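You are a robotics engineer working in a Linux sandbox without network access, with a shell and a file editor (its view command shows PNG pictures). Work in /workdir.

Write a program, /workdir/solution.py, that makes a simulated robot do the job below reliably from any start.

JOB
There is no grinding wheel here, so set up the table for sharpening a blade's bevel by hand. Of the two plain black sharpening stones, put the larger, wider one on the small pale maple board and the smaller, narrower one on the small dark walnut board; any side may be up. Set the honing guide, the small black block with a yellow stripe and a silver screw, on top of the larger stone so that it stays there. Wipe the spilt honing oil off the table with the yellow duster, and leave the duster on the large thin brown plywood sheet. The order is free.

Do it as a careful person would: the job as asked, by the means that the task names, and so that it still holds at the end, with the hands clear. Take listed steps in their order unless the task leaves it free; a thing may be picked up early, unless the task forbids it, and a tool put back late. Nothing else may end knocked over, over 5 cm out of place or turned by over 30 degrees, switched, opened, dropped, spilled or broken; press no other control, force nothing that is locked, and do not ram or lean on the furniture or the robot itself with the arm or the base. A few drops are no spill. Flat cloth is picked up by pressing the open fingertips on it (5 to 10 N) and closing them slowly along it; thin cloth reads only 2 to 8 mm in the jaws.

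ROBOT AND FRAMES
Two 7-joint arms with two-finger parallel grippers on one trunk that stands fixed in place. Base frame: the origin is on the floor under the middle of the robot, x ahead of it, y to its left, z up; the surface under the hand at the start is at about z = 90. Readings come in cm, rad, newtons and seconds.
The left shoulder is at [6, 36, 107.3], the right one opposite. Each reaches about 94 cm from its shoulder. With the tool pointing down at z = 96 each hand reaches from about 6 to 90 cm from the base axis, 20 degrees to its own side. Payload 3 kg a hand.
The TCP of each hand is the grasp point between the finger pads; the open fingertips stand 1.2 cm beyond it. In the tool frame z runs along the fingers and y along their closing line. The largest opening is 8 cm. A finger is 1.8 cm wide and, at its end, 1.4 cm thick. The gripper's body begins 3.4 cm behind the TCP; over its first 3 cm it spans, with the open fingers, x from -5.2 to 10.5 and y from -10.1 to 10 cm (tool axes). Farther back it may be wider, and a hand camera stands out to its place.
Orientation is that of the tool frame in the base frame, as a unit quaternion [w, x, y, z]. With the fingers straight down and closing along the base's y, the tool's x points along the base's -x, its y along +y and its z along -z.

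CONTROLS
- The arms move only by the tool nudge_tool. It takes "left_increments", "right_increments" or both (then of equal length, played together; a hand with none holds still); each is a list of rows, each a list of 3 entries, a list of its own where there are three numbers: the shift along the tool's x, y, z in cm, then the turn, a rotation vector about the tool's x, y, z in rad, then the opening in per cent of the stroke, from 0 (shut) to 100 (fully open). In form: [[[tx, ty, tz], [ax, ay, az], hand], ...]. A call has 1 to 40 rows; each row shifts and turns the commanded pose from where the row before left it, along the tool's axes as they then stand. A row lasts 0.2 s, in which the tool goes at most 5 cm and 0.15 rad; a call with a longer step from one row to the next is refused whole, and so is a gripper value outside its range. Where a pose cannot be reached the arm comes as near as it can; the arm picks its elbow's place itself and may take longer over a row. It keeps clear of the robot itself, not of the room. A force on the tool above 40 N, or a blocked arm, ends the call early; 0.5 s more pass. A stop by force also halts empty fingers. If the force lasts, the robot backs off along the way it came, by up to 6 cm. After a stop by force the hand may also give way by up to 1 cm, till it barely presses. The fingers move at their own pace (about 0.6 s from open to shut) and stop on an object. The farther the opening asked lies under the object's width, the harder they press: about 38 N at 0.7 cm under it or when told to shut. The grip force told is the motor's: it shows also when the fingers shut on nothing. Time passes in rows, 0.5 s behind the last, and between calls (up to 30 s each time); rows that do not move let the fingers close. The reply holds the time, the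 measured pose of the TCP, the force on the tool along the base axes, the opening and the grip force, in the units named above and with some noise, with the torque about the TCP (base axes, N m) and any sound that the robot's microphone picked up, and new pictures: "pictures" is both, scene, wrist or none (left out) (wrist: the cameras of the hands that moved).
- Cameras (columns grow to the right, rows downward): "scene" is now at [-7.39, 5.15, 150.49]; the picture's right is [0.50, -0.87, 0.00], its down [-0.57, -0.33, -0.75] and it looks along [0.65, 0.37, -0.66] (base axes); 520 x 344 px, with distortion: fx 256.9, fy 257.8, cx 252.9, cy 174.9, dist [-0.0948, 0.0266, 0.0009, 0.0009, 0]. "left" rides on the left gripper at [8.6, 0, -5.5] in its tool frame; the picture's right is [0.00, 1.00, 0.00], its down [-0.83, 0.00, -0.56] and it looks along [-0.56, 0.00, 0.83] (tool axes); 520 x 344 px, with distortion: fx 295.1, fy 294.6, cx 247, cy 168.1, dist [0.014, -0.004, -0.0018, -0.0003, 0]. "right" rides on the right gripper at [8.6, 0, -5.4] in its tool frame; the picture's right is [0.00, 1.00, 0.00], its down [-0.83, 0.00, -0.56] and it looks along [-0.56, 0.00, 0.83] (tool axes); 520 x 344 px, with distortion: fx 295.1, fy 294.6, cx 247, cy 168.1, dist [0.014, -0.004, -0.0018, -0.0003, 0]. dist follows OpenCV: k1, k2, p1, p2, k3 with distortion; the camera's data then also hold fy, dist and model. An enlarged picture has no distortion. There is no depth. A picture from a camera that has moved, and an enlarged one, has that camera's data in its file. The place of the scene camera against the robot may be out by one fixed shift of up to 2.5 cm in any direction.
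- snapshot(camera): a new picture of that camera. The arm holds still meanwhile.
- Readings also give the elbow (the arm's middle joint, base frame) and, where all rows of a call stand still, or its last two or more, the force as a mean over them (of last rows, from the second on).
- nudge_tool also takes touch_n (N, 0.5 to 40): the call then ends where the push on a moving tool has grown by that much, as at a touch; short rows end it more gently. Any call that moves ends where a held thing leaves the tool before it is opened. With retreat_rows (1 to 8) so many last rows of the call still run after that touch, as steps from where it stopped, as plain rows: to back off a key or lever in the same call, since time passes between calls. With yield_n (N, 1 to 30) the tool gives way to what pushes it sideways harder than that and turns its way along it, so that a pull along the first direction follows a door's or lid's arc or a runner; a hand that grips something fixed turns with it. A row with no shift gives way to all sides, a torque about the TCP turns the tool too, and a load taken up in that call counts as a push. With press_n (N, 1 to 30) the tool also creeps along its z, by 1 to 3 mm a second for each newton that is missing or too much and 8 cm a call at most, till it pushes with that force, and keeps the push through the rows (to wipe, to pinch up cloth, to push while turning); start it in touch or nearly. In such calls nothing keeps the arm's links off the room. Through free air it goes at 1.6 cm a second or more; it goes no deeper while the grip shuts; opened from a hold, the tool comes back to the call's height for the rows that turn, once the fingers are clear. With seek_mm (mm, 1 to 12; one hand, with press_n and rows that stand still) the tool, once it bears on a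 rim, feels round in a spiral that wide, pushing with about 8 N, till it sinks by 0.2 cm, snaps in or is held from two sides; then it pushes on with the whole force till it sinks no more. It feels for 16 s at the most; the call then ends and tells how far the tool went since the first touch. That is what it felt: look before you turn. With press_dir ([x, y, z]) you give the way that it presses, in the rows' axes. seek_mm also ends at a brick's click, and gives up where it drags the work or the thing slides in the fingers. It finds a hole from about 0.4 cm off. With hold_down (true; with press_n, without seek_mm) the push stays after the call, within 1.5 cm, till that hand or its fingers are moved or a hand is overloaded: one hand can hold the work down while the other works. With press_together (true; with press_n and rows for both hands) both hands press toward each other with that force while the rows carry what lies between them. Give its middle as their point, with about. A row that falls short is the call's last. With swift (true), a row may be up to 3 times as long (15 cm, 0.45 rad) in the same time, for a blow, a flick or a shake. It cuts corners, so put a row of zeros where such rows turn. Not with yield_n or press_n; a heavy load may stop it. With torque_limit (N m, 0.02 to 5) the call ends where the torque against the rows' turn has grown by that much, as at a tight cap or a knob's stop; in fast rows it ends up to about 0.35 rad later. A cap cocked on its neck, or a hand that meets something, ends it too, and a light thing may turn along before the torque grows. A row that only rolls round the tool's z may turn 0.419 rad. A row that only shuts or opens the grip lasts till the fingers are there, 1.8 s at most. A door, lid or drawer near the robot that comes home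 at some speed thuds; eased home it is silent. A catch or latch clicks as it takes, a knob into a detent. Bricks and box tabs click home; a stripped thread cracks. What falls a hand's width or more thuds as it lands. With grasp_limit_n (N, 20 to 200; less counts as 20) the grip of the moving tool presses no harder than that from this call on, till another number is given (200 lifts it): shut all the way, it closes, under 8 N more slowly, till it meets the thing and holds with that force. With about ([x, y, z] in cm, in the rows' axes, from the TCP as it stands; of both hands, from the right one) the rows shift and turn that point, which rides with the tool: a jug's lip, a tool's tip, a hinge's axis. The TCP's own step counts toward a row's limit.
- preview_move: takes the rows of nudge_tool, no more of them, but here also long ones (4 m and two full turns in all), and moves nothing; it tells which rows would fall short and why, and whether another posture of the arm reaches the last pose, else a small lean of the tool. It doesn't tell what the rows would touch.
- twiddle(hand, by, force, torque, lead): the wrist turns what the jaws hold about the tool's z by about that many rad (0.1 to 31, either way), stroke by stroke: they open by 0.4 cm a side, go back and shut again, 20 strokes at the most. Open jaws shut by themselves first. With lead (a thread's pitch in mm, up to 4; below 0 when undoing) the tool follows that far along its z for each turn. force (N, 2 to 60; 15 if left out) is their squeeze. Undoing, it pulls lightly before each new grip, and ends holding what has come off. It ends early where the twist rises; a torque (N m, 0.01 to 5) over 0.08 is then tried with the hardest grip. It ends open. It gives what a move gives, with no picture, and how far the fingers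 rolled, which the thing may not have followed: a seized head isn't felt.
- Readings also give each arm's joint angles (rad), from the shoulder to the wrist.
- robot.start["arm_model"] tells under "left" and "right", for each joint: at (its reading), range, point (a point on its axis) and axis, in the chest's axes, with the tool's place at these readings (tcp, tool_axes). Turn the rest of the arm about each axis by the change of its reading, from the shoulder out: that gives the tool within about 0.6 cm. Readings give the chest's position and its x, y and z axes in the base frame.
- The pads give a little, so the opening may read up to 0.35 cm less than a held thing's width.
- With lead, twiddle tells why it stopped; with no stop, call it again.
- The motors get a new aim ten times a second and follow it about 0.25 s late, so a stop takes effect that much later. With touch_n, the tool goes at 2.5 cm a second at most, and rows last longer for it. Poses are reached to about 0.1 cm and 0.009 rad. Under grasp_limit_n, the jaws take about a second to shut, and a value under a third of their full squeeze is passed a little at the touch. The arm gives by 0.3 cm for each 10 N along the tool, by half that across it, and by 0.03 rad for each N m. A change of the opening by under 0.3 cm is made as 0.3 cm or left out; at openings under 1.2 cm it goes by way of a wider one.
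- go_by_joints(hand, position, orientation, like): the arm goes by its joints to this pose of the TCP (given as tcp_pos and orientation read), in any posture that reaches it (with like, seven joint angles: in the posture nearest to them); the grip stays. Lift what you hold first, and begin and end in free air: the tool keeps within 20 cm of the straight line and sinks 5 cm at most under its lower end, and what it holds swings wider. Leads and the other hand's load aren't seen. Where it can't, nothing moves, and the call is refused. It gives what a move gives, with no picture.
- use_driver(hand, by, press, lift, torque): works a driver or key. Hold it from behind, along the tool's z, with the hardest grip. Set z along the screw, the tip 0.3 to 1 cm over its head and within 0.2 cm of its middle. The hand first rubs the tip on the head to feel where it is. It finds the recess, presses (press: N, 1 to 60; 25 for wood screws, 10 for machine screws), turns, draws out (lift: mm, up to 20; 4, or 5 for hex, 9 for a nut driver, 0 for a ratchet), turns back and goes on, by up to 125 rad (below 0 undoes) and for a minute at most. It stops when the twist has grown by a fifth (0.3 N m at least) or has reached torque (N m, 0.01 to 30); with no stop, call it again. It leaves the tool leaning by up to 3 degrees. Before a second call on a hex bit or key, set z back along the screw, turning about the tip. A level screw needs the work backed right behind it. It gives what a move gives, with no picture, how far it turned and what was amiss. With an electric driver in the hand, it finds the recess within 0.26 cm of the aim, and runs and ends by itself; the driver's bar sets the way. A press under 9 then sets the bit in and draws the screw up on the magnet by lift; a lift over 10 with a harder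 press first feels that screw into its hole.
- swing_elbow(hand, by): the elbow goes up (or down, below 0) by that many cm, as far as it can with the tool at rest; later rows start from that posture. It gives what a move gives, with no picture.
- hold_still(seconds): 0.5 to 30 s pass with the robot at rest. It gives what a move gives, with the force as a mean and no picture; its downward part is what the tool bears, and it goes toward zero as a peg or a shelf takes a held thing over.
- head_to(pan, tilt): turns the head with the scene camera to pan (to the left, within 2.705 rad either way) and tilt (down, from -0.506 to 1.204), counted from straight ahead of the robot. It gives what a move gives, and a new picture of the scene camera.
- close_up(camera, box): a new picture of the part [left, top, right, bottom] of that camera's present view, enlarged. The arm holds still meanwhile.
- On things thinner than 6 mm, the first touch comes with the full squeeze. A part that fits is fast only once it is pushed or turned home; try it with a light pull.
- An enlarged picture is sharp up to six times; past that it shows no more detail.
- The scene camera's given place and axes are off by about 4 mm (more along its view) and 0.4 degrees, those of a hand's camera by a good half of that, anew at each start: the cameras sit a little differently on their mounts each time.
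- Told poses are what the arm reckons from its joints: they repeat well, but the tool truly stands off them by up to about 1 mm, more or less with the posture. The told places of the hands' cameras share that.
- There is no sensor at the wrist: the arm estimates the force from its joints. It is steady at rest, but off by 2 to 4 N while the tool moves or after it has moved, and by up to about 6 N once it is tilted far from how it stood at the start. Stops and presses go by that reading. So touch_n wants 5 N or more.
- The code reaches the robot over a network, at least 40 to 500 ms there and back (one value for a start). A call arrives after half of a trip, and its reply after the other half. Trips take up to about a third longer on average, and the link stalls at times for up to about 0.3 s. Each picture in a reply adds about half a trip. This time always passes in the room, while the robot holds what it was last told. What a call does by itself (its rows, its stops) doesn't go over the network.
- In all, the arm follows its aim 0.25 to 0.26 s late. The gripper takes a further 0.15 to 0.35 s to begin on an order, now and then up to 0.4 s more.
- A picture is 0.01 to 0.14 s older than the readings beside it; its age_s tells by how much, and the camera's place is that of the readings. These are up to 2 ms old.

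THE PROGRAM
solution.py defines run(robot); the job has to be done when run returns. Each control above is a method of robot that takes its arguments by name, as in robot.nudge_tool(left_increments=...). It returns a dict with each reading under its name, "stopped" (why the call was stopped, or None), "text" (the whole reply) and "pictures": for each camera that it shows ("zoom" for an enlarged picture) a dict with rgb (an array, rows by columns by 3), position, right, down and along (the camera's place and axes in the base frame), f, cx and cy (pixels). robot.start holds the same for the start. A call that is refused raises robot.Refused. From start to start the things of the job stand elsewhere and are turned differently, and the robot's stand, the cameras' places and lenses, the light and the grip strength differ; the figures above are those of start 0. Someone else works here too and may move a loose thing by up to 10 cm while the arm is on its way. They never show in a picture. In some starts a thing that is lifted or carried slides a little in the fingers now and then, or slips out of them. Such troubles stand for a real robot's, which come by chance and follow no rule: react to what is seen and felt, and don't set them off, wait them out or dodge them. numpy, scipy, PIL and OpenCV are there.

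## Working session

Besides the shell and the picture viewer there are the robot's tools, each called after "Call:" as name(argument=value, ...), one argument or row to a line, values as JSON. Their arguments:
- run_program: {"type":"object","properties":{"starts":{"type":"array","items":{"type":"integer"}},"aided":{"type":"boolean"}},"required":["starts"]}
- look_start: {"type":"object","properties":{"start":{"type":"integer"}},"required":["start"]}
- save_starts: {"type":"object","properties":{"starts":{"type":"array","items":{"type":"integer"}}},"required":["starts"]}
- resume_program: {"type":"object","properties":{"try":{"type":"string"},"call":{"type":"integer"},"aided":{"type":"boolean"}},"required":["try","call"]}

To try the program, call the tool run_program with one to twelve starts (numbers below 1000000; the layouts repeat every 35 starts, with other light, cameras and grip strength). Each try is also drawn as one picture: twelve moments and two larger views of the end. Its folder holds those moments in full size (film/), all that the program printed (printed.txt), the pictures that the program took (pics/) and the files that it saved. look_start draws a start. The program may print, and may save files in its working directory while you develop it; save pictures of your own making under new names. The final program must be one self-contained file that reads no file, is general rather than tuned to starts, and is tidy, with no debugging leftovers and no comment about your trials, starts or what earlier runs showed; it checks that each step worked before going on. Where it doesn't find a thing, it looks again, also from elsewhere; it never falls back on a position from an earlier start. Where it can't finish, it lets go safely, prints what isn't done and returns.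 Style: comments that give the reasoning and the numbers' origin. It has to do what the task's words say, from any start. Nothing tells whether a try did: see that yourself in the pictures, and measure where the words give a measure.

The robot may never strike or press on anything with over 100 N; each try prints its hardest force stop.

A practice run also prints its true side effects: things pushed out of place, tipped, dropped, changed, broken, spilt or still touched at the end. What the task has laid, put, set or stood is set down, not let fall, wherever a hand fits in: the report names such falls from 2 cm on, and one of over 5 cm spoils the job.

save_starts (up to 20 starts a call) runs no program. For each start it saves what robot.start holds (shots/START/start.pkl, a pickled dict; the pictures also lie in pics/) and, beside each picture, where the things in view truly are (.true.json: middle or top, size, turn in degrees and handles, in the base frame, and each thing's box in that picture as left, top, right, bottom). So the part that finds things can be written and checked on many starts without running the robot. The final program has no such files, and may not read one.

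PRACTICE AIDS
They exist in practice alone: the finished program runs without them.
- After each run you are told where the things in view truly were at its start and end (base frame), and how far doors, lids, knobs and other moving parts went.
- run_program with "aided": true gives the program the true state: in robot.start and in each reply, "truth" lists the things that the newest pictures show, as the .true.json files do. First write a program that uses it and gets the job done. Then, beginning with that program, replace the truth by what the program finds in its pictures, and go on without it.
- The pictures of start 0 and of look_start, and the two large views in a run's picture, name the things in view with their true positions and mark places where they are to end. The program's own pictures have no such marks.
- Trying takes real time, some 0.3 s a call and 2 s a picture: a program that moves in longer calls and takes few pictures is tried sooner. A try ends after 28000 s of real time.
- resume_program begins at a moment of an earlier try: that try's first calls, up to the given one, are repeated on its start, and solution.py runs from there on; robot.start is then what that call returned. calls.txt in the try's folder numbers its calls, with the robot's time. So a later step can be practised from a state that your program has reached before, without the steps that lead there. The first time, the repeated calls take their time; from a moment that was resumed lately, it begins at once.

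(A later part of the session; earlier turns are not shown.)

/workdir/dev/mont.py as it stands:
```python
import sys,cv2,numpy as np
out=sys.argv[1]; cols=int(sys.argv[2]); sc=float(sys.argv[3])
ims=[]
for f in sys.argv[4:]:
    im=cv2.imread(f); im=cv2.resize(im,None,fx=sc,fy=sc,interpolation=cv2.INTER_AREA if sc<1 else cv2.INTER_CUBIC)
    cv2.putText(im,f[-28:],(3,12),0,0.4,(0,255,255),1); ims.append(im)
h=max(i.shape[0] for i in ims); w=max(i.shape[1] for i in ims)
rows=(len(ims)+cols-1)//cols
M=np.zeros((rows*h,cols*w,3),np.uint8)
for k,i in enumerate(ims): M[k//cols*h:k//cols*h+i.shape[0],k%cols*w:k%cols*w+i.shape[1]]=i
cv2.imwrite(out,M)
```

View /workdir/view/a.png

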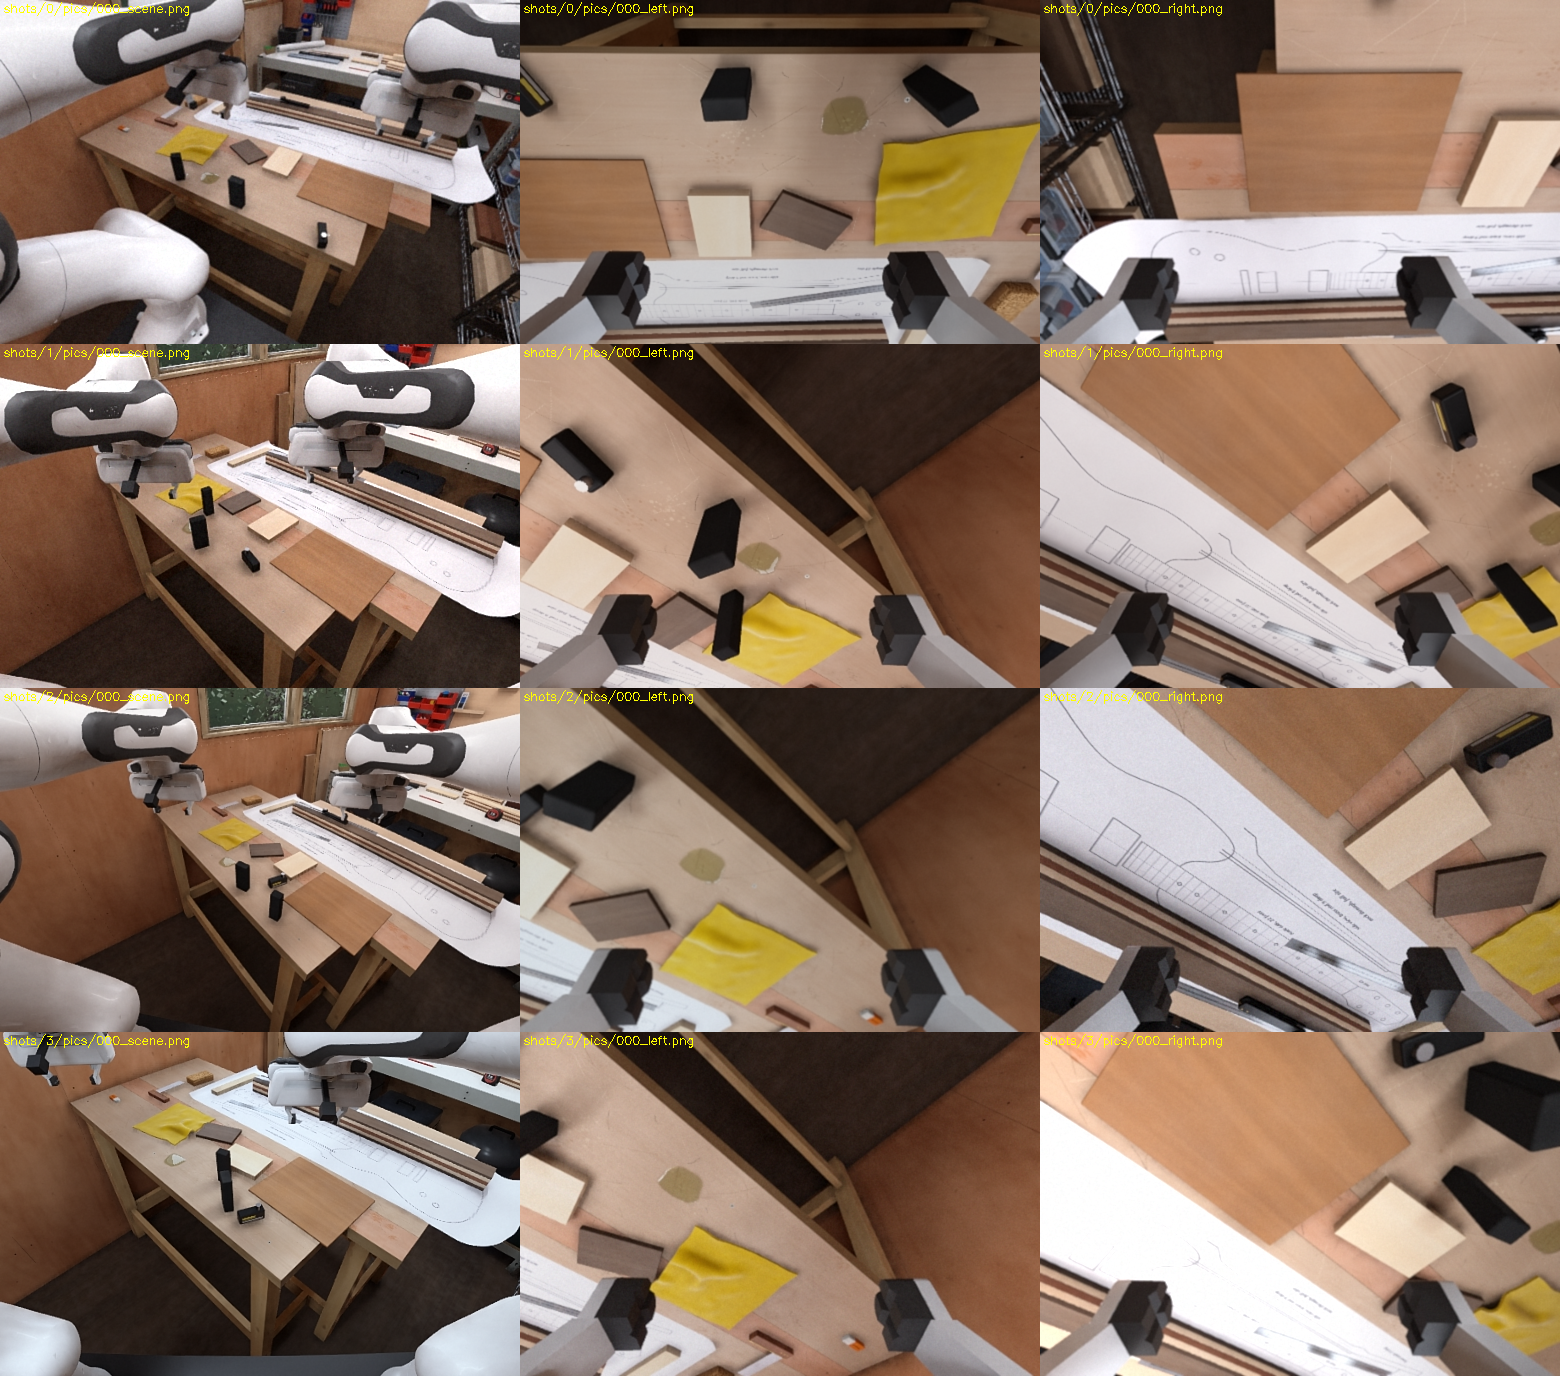

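```bash
cd /workdir; python3 dev/mont.py view/a.png 3 1 $(for s in 4 5 7 10; do for c in scene left right; do echo shots/$s/pics/000_$c.png; done; done); python3 dev/mont.py view/b.png 3 1 $(for s in 12 13 18 19; do for c in scene left right; do echo shots/$s/pics/000_$c.png; done; done)
```

```text
(no output)
```

View /workdir/view/a.png

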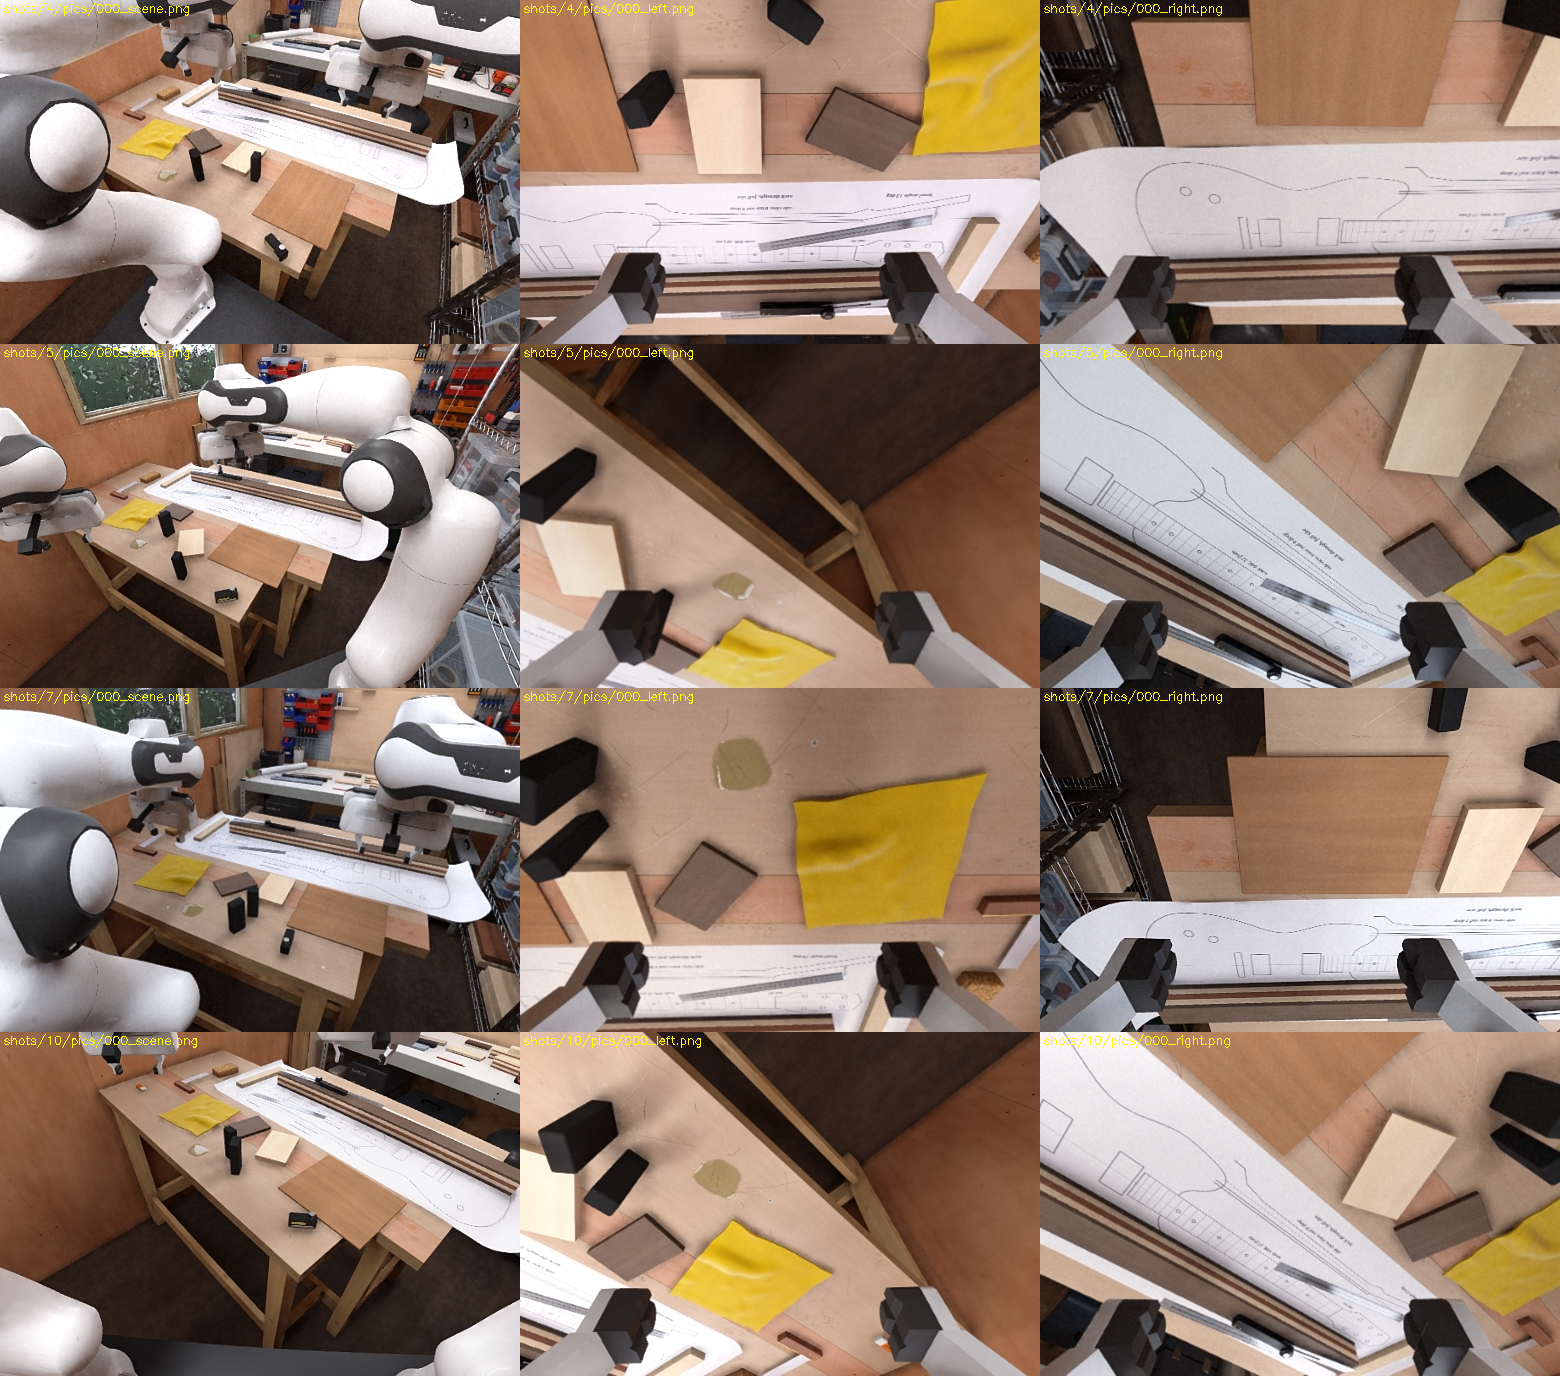

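View /workdir/view/b.png

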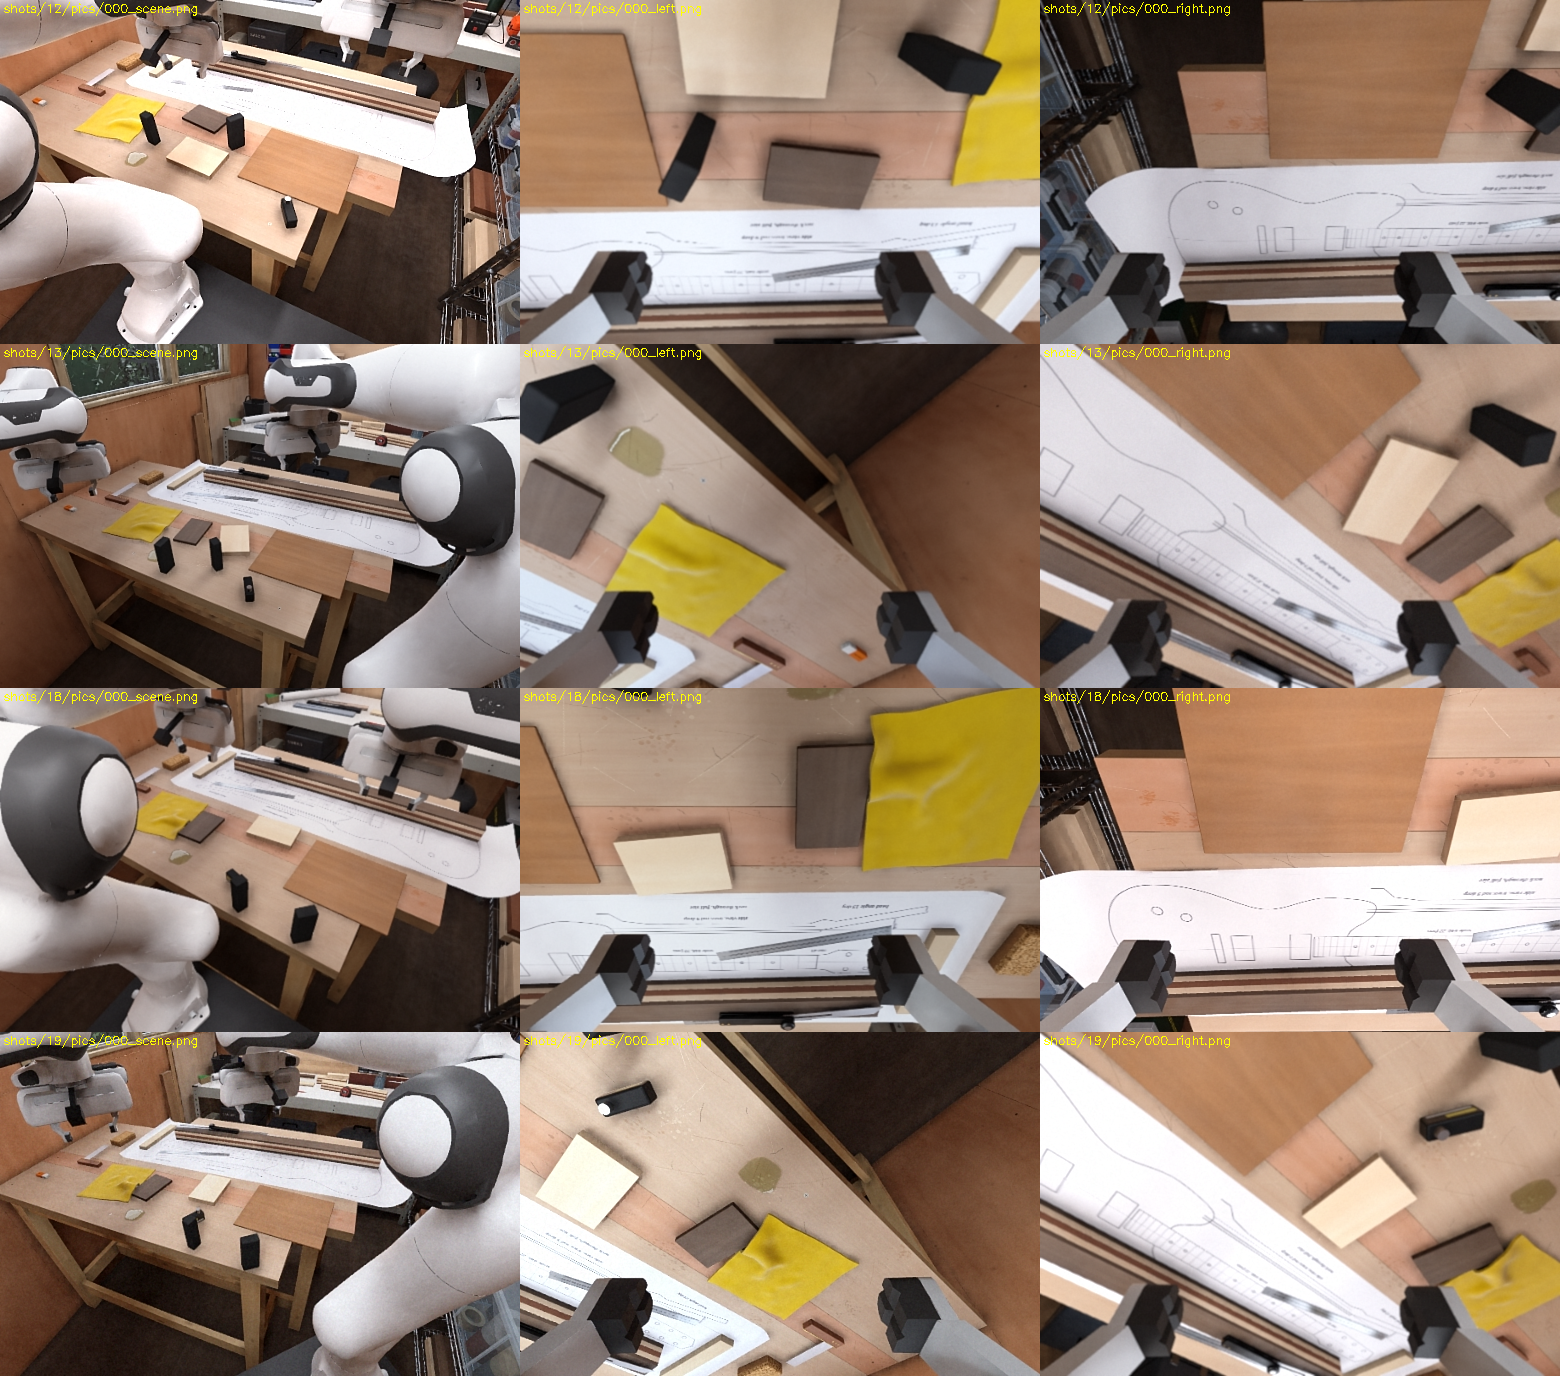

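```bash
cd /workdir
cat > dev/base.py <<'E'
import numpy as np, cv2, pickle, time
from scipy.spatial.transform import Rotation as Rot

def quat_R(q): return Rot.from_quat([q[1],q[2],q[3],q[0]]).as_matrix()
def R_quat(R):
    q=Rot.from_matrix(R).as_quat(); return [float(q[3]),float(q[0]),float(q[1]),float(q[2])]
def rotv(v): return Rot.from_rotvec(v).as_matrix()
def tool_R(yaw,tilt=0.0):
    # yaw: heading of the tool's -x; tilt>0 swings the fingers toward that heading
    return rotv([0,0,yaw])@rotv([0,-tilt,0])@np.diag([-1.,1,-1])
class Rig:
    def __init__(s,robot):
        s.robot=robot; s.last=dict(robot.start); s.grip={'left':100,'right':100}; s.n=0
    def call(s,name,**k):
        r=getattr(s.robot,name)(**k)
        for a,b in r.items(): s.last[a]=b
        return r
    def pose(s,h): return np.array(s.last[h+'_tcp_pos'],float),quat_R(s.last[h+'_orientation'])
    def rows(s,h,way,step=4.0,turn=0.12,grip=None,start=None):
        p,R=start or s.pose(h); out=[]; g=s.grip[h] if grip is None else grip
        for P,Q in way:
            P=np.array(P,float); Q=R if Q is None else Q
            w=Rot.from_matrix(R.T@Q).as_rotvec()
            n=max(1,int(np.ceil(max(np.linalg.norm(P-p)/step,np.linalg.norm(w)/turn))))
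            d=(P-p)/n
            for i in range(n):
                out.append([(R.T@d).round(4).tolist(),(w/n).round(5).tolist(),g]); R=R@rotv(w/n)
            p=P
        return out
    def move(s,h,way,step=4.0,turn=0.12,grip=None,**k):
        rows=s.rows(h,way,step,turn,grip)
        if grip is not None: s.grip[h]=grip
        for i in range(0,len(rows),40):
            kk=dict(k)
            if i+40<len(rows): kk.pop('pictures',None)
            r=s.call('nudge_tool',**{h+'_increments':rows[i:i+40]},**kk)
            if r['stopped']: break
        return r
    def say(s,h,tag=''):
        r=s.last
        print(tag,'t',r['t'],r[h+'_tcp_pos'],r[h+'_orientation'],'F',r[h+'_force'],'w',r[h+'_gripper_width'],r[h+'_finger_force'],'q',r[h+'_joint angles'],r['stopped'])
def project(c,P):
    d=np.asarray(P,float)-c['position']; z=d@c['along']; x=d@c['right']/z; y=d@c['down']/z
    if c.get('dist') is not None:
        k1,k2,p1,p2,k3=c['dist']; r=x*x+y*y; g=1+k1*r+k2*r*r+k3*r**3
        x,y=x*g+2*p1*x*y+p2*(r+2*x*x),y*g+p1*(r+2*y*y)+2*p2*x*y
    return np.stack([c['cx']+c['f']*x,c['cy']+c.get('fy',c['f'])*y],-1)
def zoom(g,cam,P,half):
    c=g.call('snapshot',camera=cam)['pictures'][cam]
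    u,v=project(c,P)
    box=[int(max(0,u-half*1.5)),int(max(0,v-half)),int(min(519,u+half*1.5)),int(min(343,v+half))]
    return g.call('close_up',camera=cam,box=box)
def thing(r,name): return [t for t in (r['truth']['things'] if isinstance(r['truth'],dict) else r['truth']) if name in t['name']]
E
cat > dev/e1.py <<'E'
def run(robot):
    g=Rig(robot); print(type(robot.start['truth']), str(robot.start['truth'])[:300])
    gd=thing(robot.start,'honing')[0]; du=thing(robot.start,'duster')[0]
    r=zoom(g,'scene',gd['centre'],29); print({k:v for k,v in r['pictures']['zoom'].items() if k!='rgb'}, r['pictures']['zoom']['rgb'].shape, list(r))
    r=zoom(g,'scene',g.pose('right')[0]+[0,0,8],60)
    r=zoom(g,'left',[42,51,90],40)
    rows=g.rows('left',[([100,50,100],tool_R(0))],step=10)
    r=robot.preview_move(left_increments=rows); print(r)
    rows=g.rows('left',[([50,50,110],tool_R(0))],step=10)
    r=robot.preview_move(left_increments=rows); print(r)
    c=np.array(du['centre']); R=tool_R(0)
    r=g.move('left',[([c[0],c[1],115],R)],pictures='wrist'); g.say('left','above'); print(r['text'])
    r=g.move('left',[([c[0],c[1],94],R)]); g.say('left','near')
    r=g.move('left',[([c[0],c[1],90],R)],step=0.3,touch_n=6); g.say('left','touch'); print(r['text'])
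    rows=[[[0,0,0],[0,0,0],100]]*4+[[[0,0,0],[0,0,0],float(x)] for x in np.linspace(95,0,20)]+[[[0,0,0],[0,0,0],0]]*3
    r=g.call('nudge_tool',left_increments=rows,press_n=7,pictures='both'); g.grip['left']=0; g.say('left','pinch'); print(r['text'])
    r=g.move('left',[([c[0],c[1],115],R)],step=2,pictures='both'); g.say('left','lift'); print(thing(r,'duster'))
    zoom(g,'scene',[c[0],c[1],105],60)
    o=[42,51]
    r=g.move('left',[([o[0],o[1],115],R)],step=2); g.say('left','over')
    r=g.move('left',[([o[0],o[1],95],R)],step=2); g.say('left','over')
    r=g.move('left',[([o[0],o[1],90],R)],step=0.3,touch_n=6,pictures='both'); g.say('left','touch'); print(thing(r,'duster'))
    z=g.pose('left')[0][2]
    r=g.move('left',[([o[0]+dx,o[1]+dy,z],R) for dx,dy in [(0,4),(0,-4),(0,0)]],step=1,press_n=6,pictures='both'); g.say('left','wiped'); print(r['text'])
    r=g.move('left',[([o[0],o[1],115],R),([o[0]+15,o[1]+15,118],R)],step=2,pictures='both'); g.say('left','lift')
    zoom(g,'scene',o+[90],29)
E
cat dev/base.py dev/e1.py > solution.py
```

```text
(no output)
```

Call:
run_program(
  starts=[7],
  aided=true,
)

```text
start 7: the program ran to its end; ended at 37 s after 22 calls; force stops 0; side effects: duster is still touched; picture: runs/002_start7/film.png
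truly, at the start (base frame, cm): sharpening stone middle [42.9, 34.8, 95.4], turned 155.0 degrees; figured maple sample middle [64.6, 31.2, 90.9], turned 91.0 degrees; sharpening stone middle [50.4, 33.2, 95.2], turned 107.0 degrees; walnut cover plate middle [61.4, 45.8, 90.6], turned 52.0 degrees; honing guide middle [43.7, 19.2, 92.2], turned -174.0 degrees; yellow duster middle [57.2, 70.0, 90.4], its own corners [[44.1, 79.3, 90.6], [47.6, 58.0, 90.5], [69.7, 61.3, 90.5], [67.0, 82.0, 90.6]], 96% lying open; thin plywood offcut middle [62.0, 8.0, 90.3], turned 0.0 degrees
truly, at the end (base frame, cm): sharpening stone middle [42.9, 34.8, 95.4], turned 155.0 degrees; figured maple sample middle [64.6, 31.2, 90.9], turned 91.0 degrees; sharpening stone middle [50.4, 33.2, 95.2], turned 107.0 degrees; walnut cover plate middle [61.4, 45.8, 90.6], turned 52.0 degrees; honing guide middle [43.7, 19.2, 92.2], turned -174.0 degrees; yellow duster middle [56.5, 65.5, 112.5], its own corners [[52.4, 71.6, 106.7], [52.2, 60.7, 104.9], [55.0, 61.3, 109.3], [62.5, 69.1, 105.6]], 31% lying open; thin plywood offcut middle [62.0, 8.0, 90.3], turned 0.0 degrees; try square middle [71.2, 93.3, 90.8], turned -88.0 degrees; steel rule middle [87.0, 53.2, 90.1], turned -76.0 degrees
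truly, parts that move: bevel tongue turns from 0 (shut) to 175 (open) degrees: 9 at the start, 9 to 9 on the way, 9 at the end
n, tilt: [0.452, 0.583]
lift t 17.4 [57.28, 70.02, 114.64] [-0.001, 0.001, 1.0, 0.0] F [0.3, 0.6, -0.4] w 0.81 21.5 q [-0.454, 0.173, -0.145, 1.653, 0.024, 1.319, -0.604] None
[{'name': 'yellow duster', 'centre': [56.9, 69.9, 109.4], 'corners': [[62.7, 65.4, 108.9], [64.7, 74.9, 106.6], [47.9, 73.4, 109.1], [49.1, 66.3, 106.7]], 'top_z': 115.3, 'own_corners': [[51.5, 75.0, 103.5], [52.7, 65.2, 101.1], [58.2, 63.8, 105.5], [62.8, 76.1, 103.4]], 'lies_open': 0.32}]
over t 21.1 [42.07, 51.01, 115.13] [-0.001, 0.001, 1.0, 0.0] F [-0.7, -0.5, -1.2] w 0.81 21.0 q [-0.36, -0.532, -0.028, 2.388, -0.016, 1.288, -0.38] None
over t 23.9 [41.93, 50.93, 94.99] [-0.002, 0.001, 1.0, -0.001] F [-0.5, -0.6, 0.3] w 0.81 22.0 q [-0.346, -0.278, -0.051, 2.724, -0.023, 0.698, -0.379] None
touch t 26.6 [42.12, 50.89, 92.79] [-0.001, -0.004, 1.0, -0.001] F [0.6, 0.1, 3.5] w 0.81 22.0 q [-0.344, -0.216, -0.051, 2.737, -0.019, 0.625, -0.37] stopped in row 11 (left hand): the force on the tool changed by as much as was asked; the commanded pose now lies on the row's line, as far along as the tool got
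[{'name': 'yellow duster', 'centre': [41.9, 49.9, 91.3], 'corners': [[51.7, 52.6, 90.3], [36.8, 58.5, 90.4], [32.8, 47.8, 89.3], [45.0, 42.8, 90.4]], 'top_z': 94.1, 'own_corners': [[36.8, 58.5, 90.4], [37.3, 46.2, 90.5], [42.2, 43.1, 90.3], [47.0, 57.4, 90.6]], 'lies_open': 0.38}]
wiped t 30.7 [41.96, 50.93, 92.31] [0.002, 0.002, 1.0, -0.001] F [-0.5, -3.4, 6.1] w 0.82 22.3 q [-0.335, -0.209, -0.065, 2.749, -0.016, 0.599, -0.386] None
t: 30.7
left_tcp_pos: [41.96, 50.93, 92.31]
left_orientation: [0.002, 0.002, 1.0, -0.001]
left_force: [-0.5, -3.4, 6.1]
left_torque: [-0.05, -0.04, -0.05]
left_gripper_width: 0.82
left_finger_force: 22.3
left_joint angles: [-0.335, -0.209, -0.065, 2.749, -0.016, 0.599, -0.386]
left_elbow: [7.2, 36.99, 139.91]
right_tcp_pos: [48.5, 1.6, 122.69]
right_orientation: [0.0, 0.001, 1.0, 0.001]
right_force: [0.3, -1.4, 1.6]
right_torque: [-0.01, 0.08, 0.14]
right_gripper_width: 8.0
right_finger_force: 0.1
right_joint angles: [0.593, 0.023, 0.133, 1.641, -0.002, 1.478, 0.726]
right_elbow: [12.8, -30.08, 138.69]
left joints allow a turn about the tool's z of: [4.014, -2.618]
chest position: [0.0, -0.03, 107.31]
chest axes: [[1.0, 0.0, 0.0], [0.0, 1.0, 0.0002], [0.0, -0.0002, 1.0]]
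head pan, tilt: [0.452, 0.583]
lift t 36.0 [56.97, 65.97, 117.77] [-0.003, 0.001, 1.0, 0.003] F [-0.4, -1.4, -0.4] w 0.81 21.2 q [-0.372, 0.093, -0.166, 1.679, 0.009, 1.374, -0.539] None
```

```bash
cd /workdir; ls runs/002_start7 runs/002_start7/pics; cat runs/002_start7/calls.txt; cut -c1-600 runs/002_start7/printed.txt | grep -v '^right_\|^chest\|^head\|^left_elbow\|^left_joint' | head -70; python3 dev/mont.py view/a.png 3 1 $(ls runs/002_start7/pics/*.png | tail -n +4)
```

```text
runs/002_start7:
calls.txt
film
film.png
pics
printed.txt
solution.py

runs/002_start7/pics:
000_left.json
000_left.png
000_right.json
000_right.png
000_scene.json
000_scene.png
001_scene.json
001_scene.png
002_zoom.json
002_zoom.png
003_scene.json
003_scene.png
004_zoom.json
004_zoom.png
005_left.json
005_left.png
006_zoom.json
006_zoom.png
009_left.json
009_left.png
013_left.json
013_left.png
013_scene.json
013_scene.png
014_left.json
014_left.png
014_scene.json
014_scene.png
015_scene.json
015_scene.png
016_zoom.json
016_zoom.png
020_left.json
020_left.png
020_scene.json
020_scene.png
021_left.json
021_left.png
021_scene.json
021_scene.png
022_left.json
022_left.png
022_scene.json
022_scene.png
023_scene.json
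023_scene.png
024_zoom.json
024_zoom.png
1 0.1 s snapshot
2 0.2 s close_up
3 0.4 s snapshot
4 0.6 s close_up
5 0.8 s snapshot
6 0.9 s close_up
7 1.1 s preview_move
8 1.2 s preview_move
9 3.0 s nudge_tool
10 4.9 s nudge_tool
11 7.7 s nudge_tool
12 14.3 s nudge_tool
13 17.4 s nudge_tool
14 17.6 s snapshot
15 17.8 s close_up
16 21.1 s nudge_tool
17 23.9 s nudge_tool
18 26.6 s nudge_tool
19 30.7 s nudge_tool
20 36.0 s nudge_tool
21 36.3 s snapshot
22 36.4 s close_up
<class 'list'> [{'name': 'sharpening stone', 'centre': [42.9, 34.8, 95.4], 'size': [4.6, 2.6, 10.8], 'yaw': 155.0, 'tilt': 0, 'foot_top_z': [90.0, 100.8]}, {'name': 'figured maple sample', 'centre': [64.6, 31.2, 90.9], 'size': [10.0, 15.0, 1.8], 'yaw': 91.0, 'tilt': 0, 'foot_top_z': [90.0, 91.8]}, {'name': 'sharpe
{'position': array([ -6.44,   4.84, 151.99]), 'right': array([ 0.4368, -0.8996,  0.    ]), 'down': array([-0.4954, -0.2405, -0.8347]), 'along': array([ 0.7509,  0.3646, -0.5507]), 'f': 1589.4, 'cx': 72.9, 'cy': -279.4, 'age_s': 0.032} (347, 520, 3) ['stopped', 'text', '5.81 times; it has an f, cx and cy of its own', 'truth', 'pictures']
{'stopped': None, 'text': 'left hand would fall short: row 5, 6, 7 (row 5: the arm is stretched; short by 0.5 cm and 0.0 rad; no clear posture reaches the last pose from here)', 'left hand would fall short': 'row 5, 6, 7 (row 5: the arm is stretched; short by 0.5 cm and 0.0 rad; no clear posture reaches the last pose from here)', 'truth': [{'name': 'sharpening stone', 'centre': [42.9, 34.8, 95.4], 'size': [4.6, 2.6, 10.8], 'yaw': 155.0, 'tilt': 0, 'foot_top_z': [90.0, 100.8]}, {'name': 'figured maple sample', 'centre': [64.6, 31.2, 90.9], 'size': [10.0, 15.0, 1.8], 'yaw': 91.0, 'tilt': 0, 'foo
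{'stopped': None, 'text': 'every row is in reach', 'every row is in reach': '', 'truth': [{'name': 'sharpening stone', 'centre': [42.9, 34.8, 95.4], 'size': [4.6, 2.6, 10.8], 'yaw': 155.0, 'tilt': 0, 'foot_top_z': [90.0, 100.8]}, {'name': 'figured maple sample', 'centre': [64.6, 31.2, 90.9], 'size': [10.0, 15.0, 1.8], 'yaw': 91.0, 'tilt': 0, 'foot_top_z': [90.0, 91.8]}, {'name': 'sharpening stone', 'centre': [50.4, 33.2, 95.2], 'size': [3.4, 2.6, 10.5], 'yaw': 107.0, 'tilt': 0, 'foot_top_z': [90.0, 100.5]}, {'name': 'walnut cover plate', 'centre': [61.4, 45.8, 90.6], 'size': [9.0, 14.0, 1.2], 
above t 3.0 [57.28, 69.95, 115.06] [-0.001, 0.0, 1.0, -0.001] F [-0.8, -1.3, 0.6] w 8.0 0.1 q [-0.464, 0.173, -0.133, 1.644, 0.024, 1.33, -0.6] None
t: 3.0
left_tcp_pos: [57.28, 69.95, 115.06]
left_orientation: [-0.001, 0.0, 1.0, -0.001]
left_force: [-0.8, -1.3, 0.6]
left_torque: [0.14, -0.1, -0.13]
left_gripper_width: 8.0
left_finger_force: 0.1
left joints allow a turn about the tool's z of: [2.967, -2.618]
near t 4.9 [57.21, 70.04, 94.0] [0.001, -0.001, 1.0, 0.0] F [-0.1, -1.1, -0.1] w 8.0 0.1 q [-0.466, 0.353, -0.127, 1.951, 0.059, 0.841, -0.625] None
touch t 7.7 [57.22, 70.1, 91.67] [0.0, -0.001, 1.0, 0.0] F [0.1, -0.4, 1.9] w 8.0 0.0 q [-0.469, 0.391, -0.126, 1.96, 0.068, 0.794, -0.63] stopped in row 11 (left hand): the force on the tool changed by as much as was asked; the commanded pose now lies on the row's line, as far along as the tool got
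t: 7.7
left_tcp_pos: [57.22, 70.1, 91.67]
left_orientation: [0.0, -0.001, 1.0, 0.0]
left_force: [0.1, -0.4, 1.9]
left_torque: [-0.09, -0.05, -0.02]
left_gripper_width: 8.0
left_finger_force: 0.0
left joints allow a turn about the tool's z of: [3.665, -3.316]
stopped in row 11 (left hand): the force on the tool changed by as much as was asked; the commanded pose now lies on the row's line, as far along as the tool got
pinch t 14.3 [57.23, 70.11, 91.59] [0.003, 0.001, 1.0, 0.002] F [-2.1, -3.1, 8.3] w 0.82 21.6 q [-0.469, 0.391, -0.124, 1.965, 0.066, 0.782, -0.634] None
t: 14.3
left_tcp_pos: [57.23, 70.11, 91.59]
left_orientation: [0.003, 0.001, 1.0, 0.002]
left_force: [-2.1, -3.1, 8.3]
left_mean force: [-0.71, -1.21, 6.88]
left_torque: [-0.01, -0.09, -0.04]
left_gripper_width: 0.82
left_finger_force: 21.6
left joints allow a turn about the tool's z of: [3.665, -3.316]
lift t 17.4 [57.28, 70.02, 114.64] [-0.001, 0.001, 1.0, 0.0] F [0.3, 0.6, -0.4] w 0.81 21.5 q [-0.454, 0.173, -0.145, 1.653, 0.024, 1.319, -0.604] None
[{'name': 'yellow duster', 'centre': [56.9, 69.9, 109.4], 'corners': [[62.7, 65.4, 108.9], [64.7, 74.9, 106.6], [47.9, 73.4, 109.1], [49.1, 66.3, 106.7]], 'top_z': 115.3, 'own_corners': [[51.5, 75.0, 103.5], [52.7, 65.2, 101.1], [58.2, 63.8, 105.5], [62.8, 76.1, 103.4]], 'lies_open': 0.32}]
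over t 21.1 [42.07, 51.01, 115.13] [-0.001, 0.001, 1.0, 0.0] F [-0.7, -0.5, -1.2] w 0.81 21.0 q [-0.36, -0.532, -0.028, 2.388, -0.016, 1.288, -0.38] None
over t 23.9 [41.93, 50.93, 94.99] [-0.002, 0.001, 1.0, -0.001] F [-0.5, -0.6, 0.3] w 0.81 22.0 q [-0.346, -0.278, -0.051, 2.724, -0.023, 0.698, -0.379] None
touch t 26.6 [42.12, 50.89, 92.79] [-0.001, -0.004, 1.0, -0.001] F [0.6, 0.1, 3.5] w 0.81 22.0 q [-0.344, -0.216, -0.051, 2.737, -0.019, 0.625, -0.37] stopped in row 11 (left hand): the force on the tool changed by as much as was asked; the commanded pose now lies on the row's line, as far along as the tool got
[{'name': 'yellow duster', 'centre': [41.9, 49.9, 91.3], 'corners': [[51.7, 52.6, 90.3], [36.8, 58.5, 90.4], [32.8, 47.8, 89.3], [45.0, 42.8, 90.4]], 'top_z': 94.1, 'own_corners': [[36.8, 58.5, 90.4], [37.3, 46.2, 90.5], [42.2, 43.1, 90.3], [47.0, 57.4, 90.6]], 'lies_open': 0.38}]
wiped t 30.7 [41.96, 50.93, 92.31] [0.002, 0.002, 1.0, -0.001] F [-0.5, -3.4, 6.1] w 0.82 22.3 q [-0.335, -0.209, -0.065, 2.749, -0.016, 0.599, -0.386] None
t: 30.7
left_tcp_pos: [41.96, 50.93, 92.31]
left_orientation: [0.002, 0.002, 1.0, -0.001]
left_force: [-0.5, -3.4, 6.1]
left_torque: [-0.05, -0.04, -0.05]
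left_gripper_width: 0.82
left_finger_force: 22.3
left joints allow a turn about the tool's z of: [4.014, -2.618]
lift t 36.0 [56.97, 65.97, 117.77] [-0.003, 0.001, 1.0, 0.003] F [-0.4, -1.4, -0.4] w 0.81 21.2 q [-0.372, 0.093, -0.166, 1.679, 0.009, 1.374, -0.539] None
```

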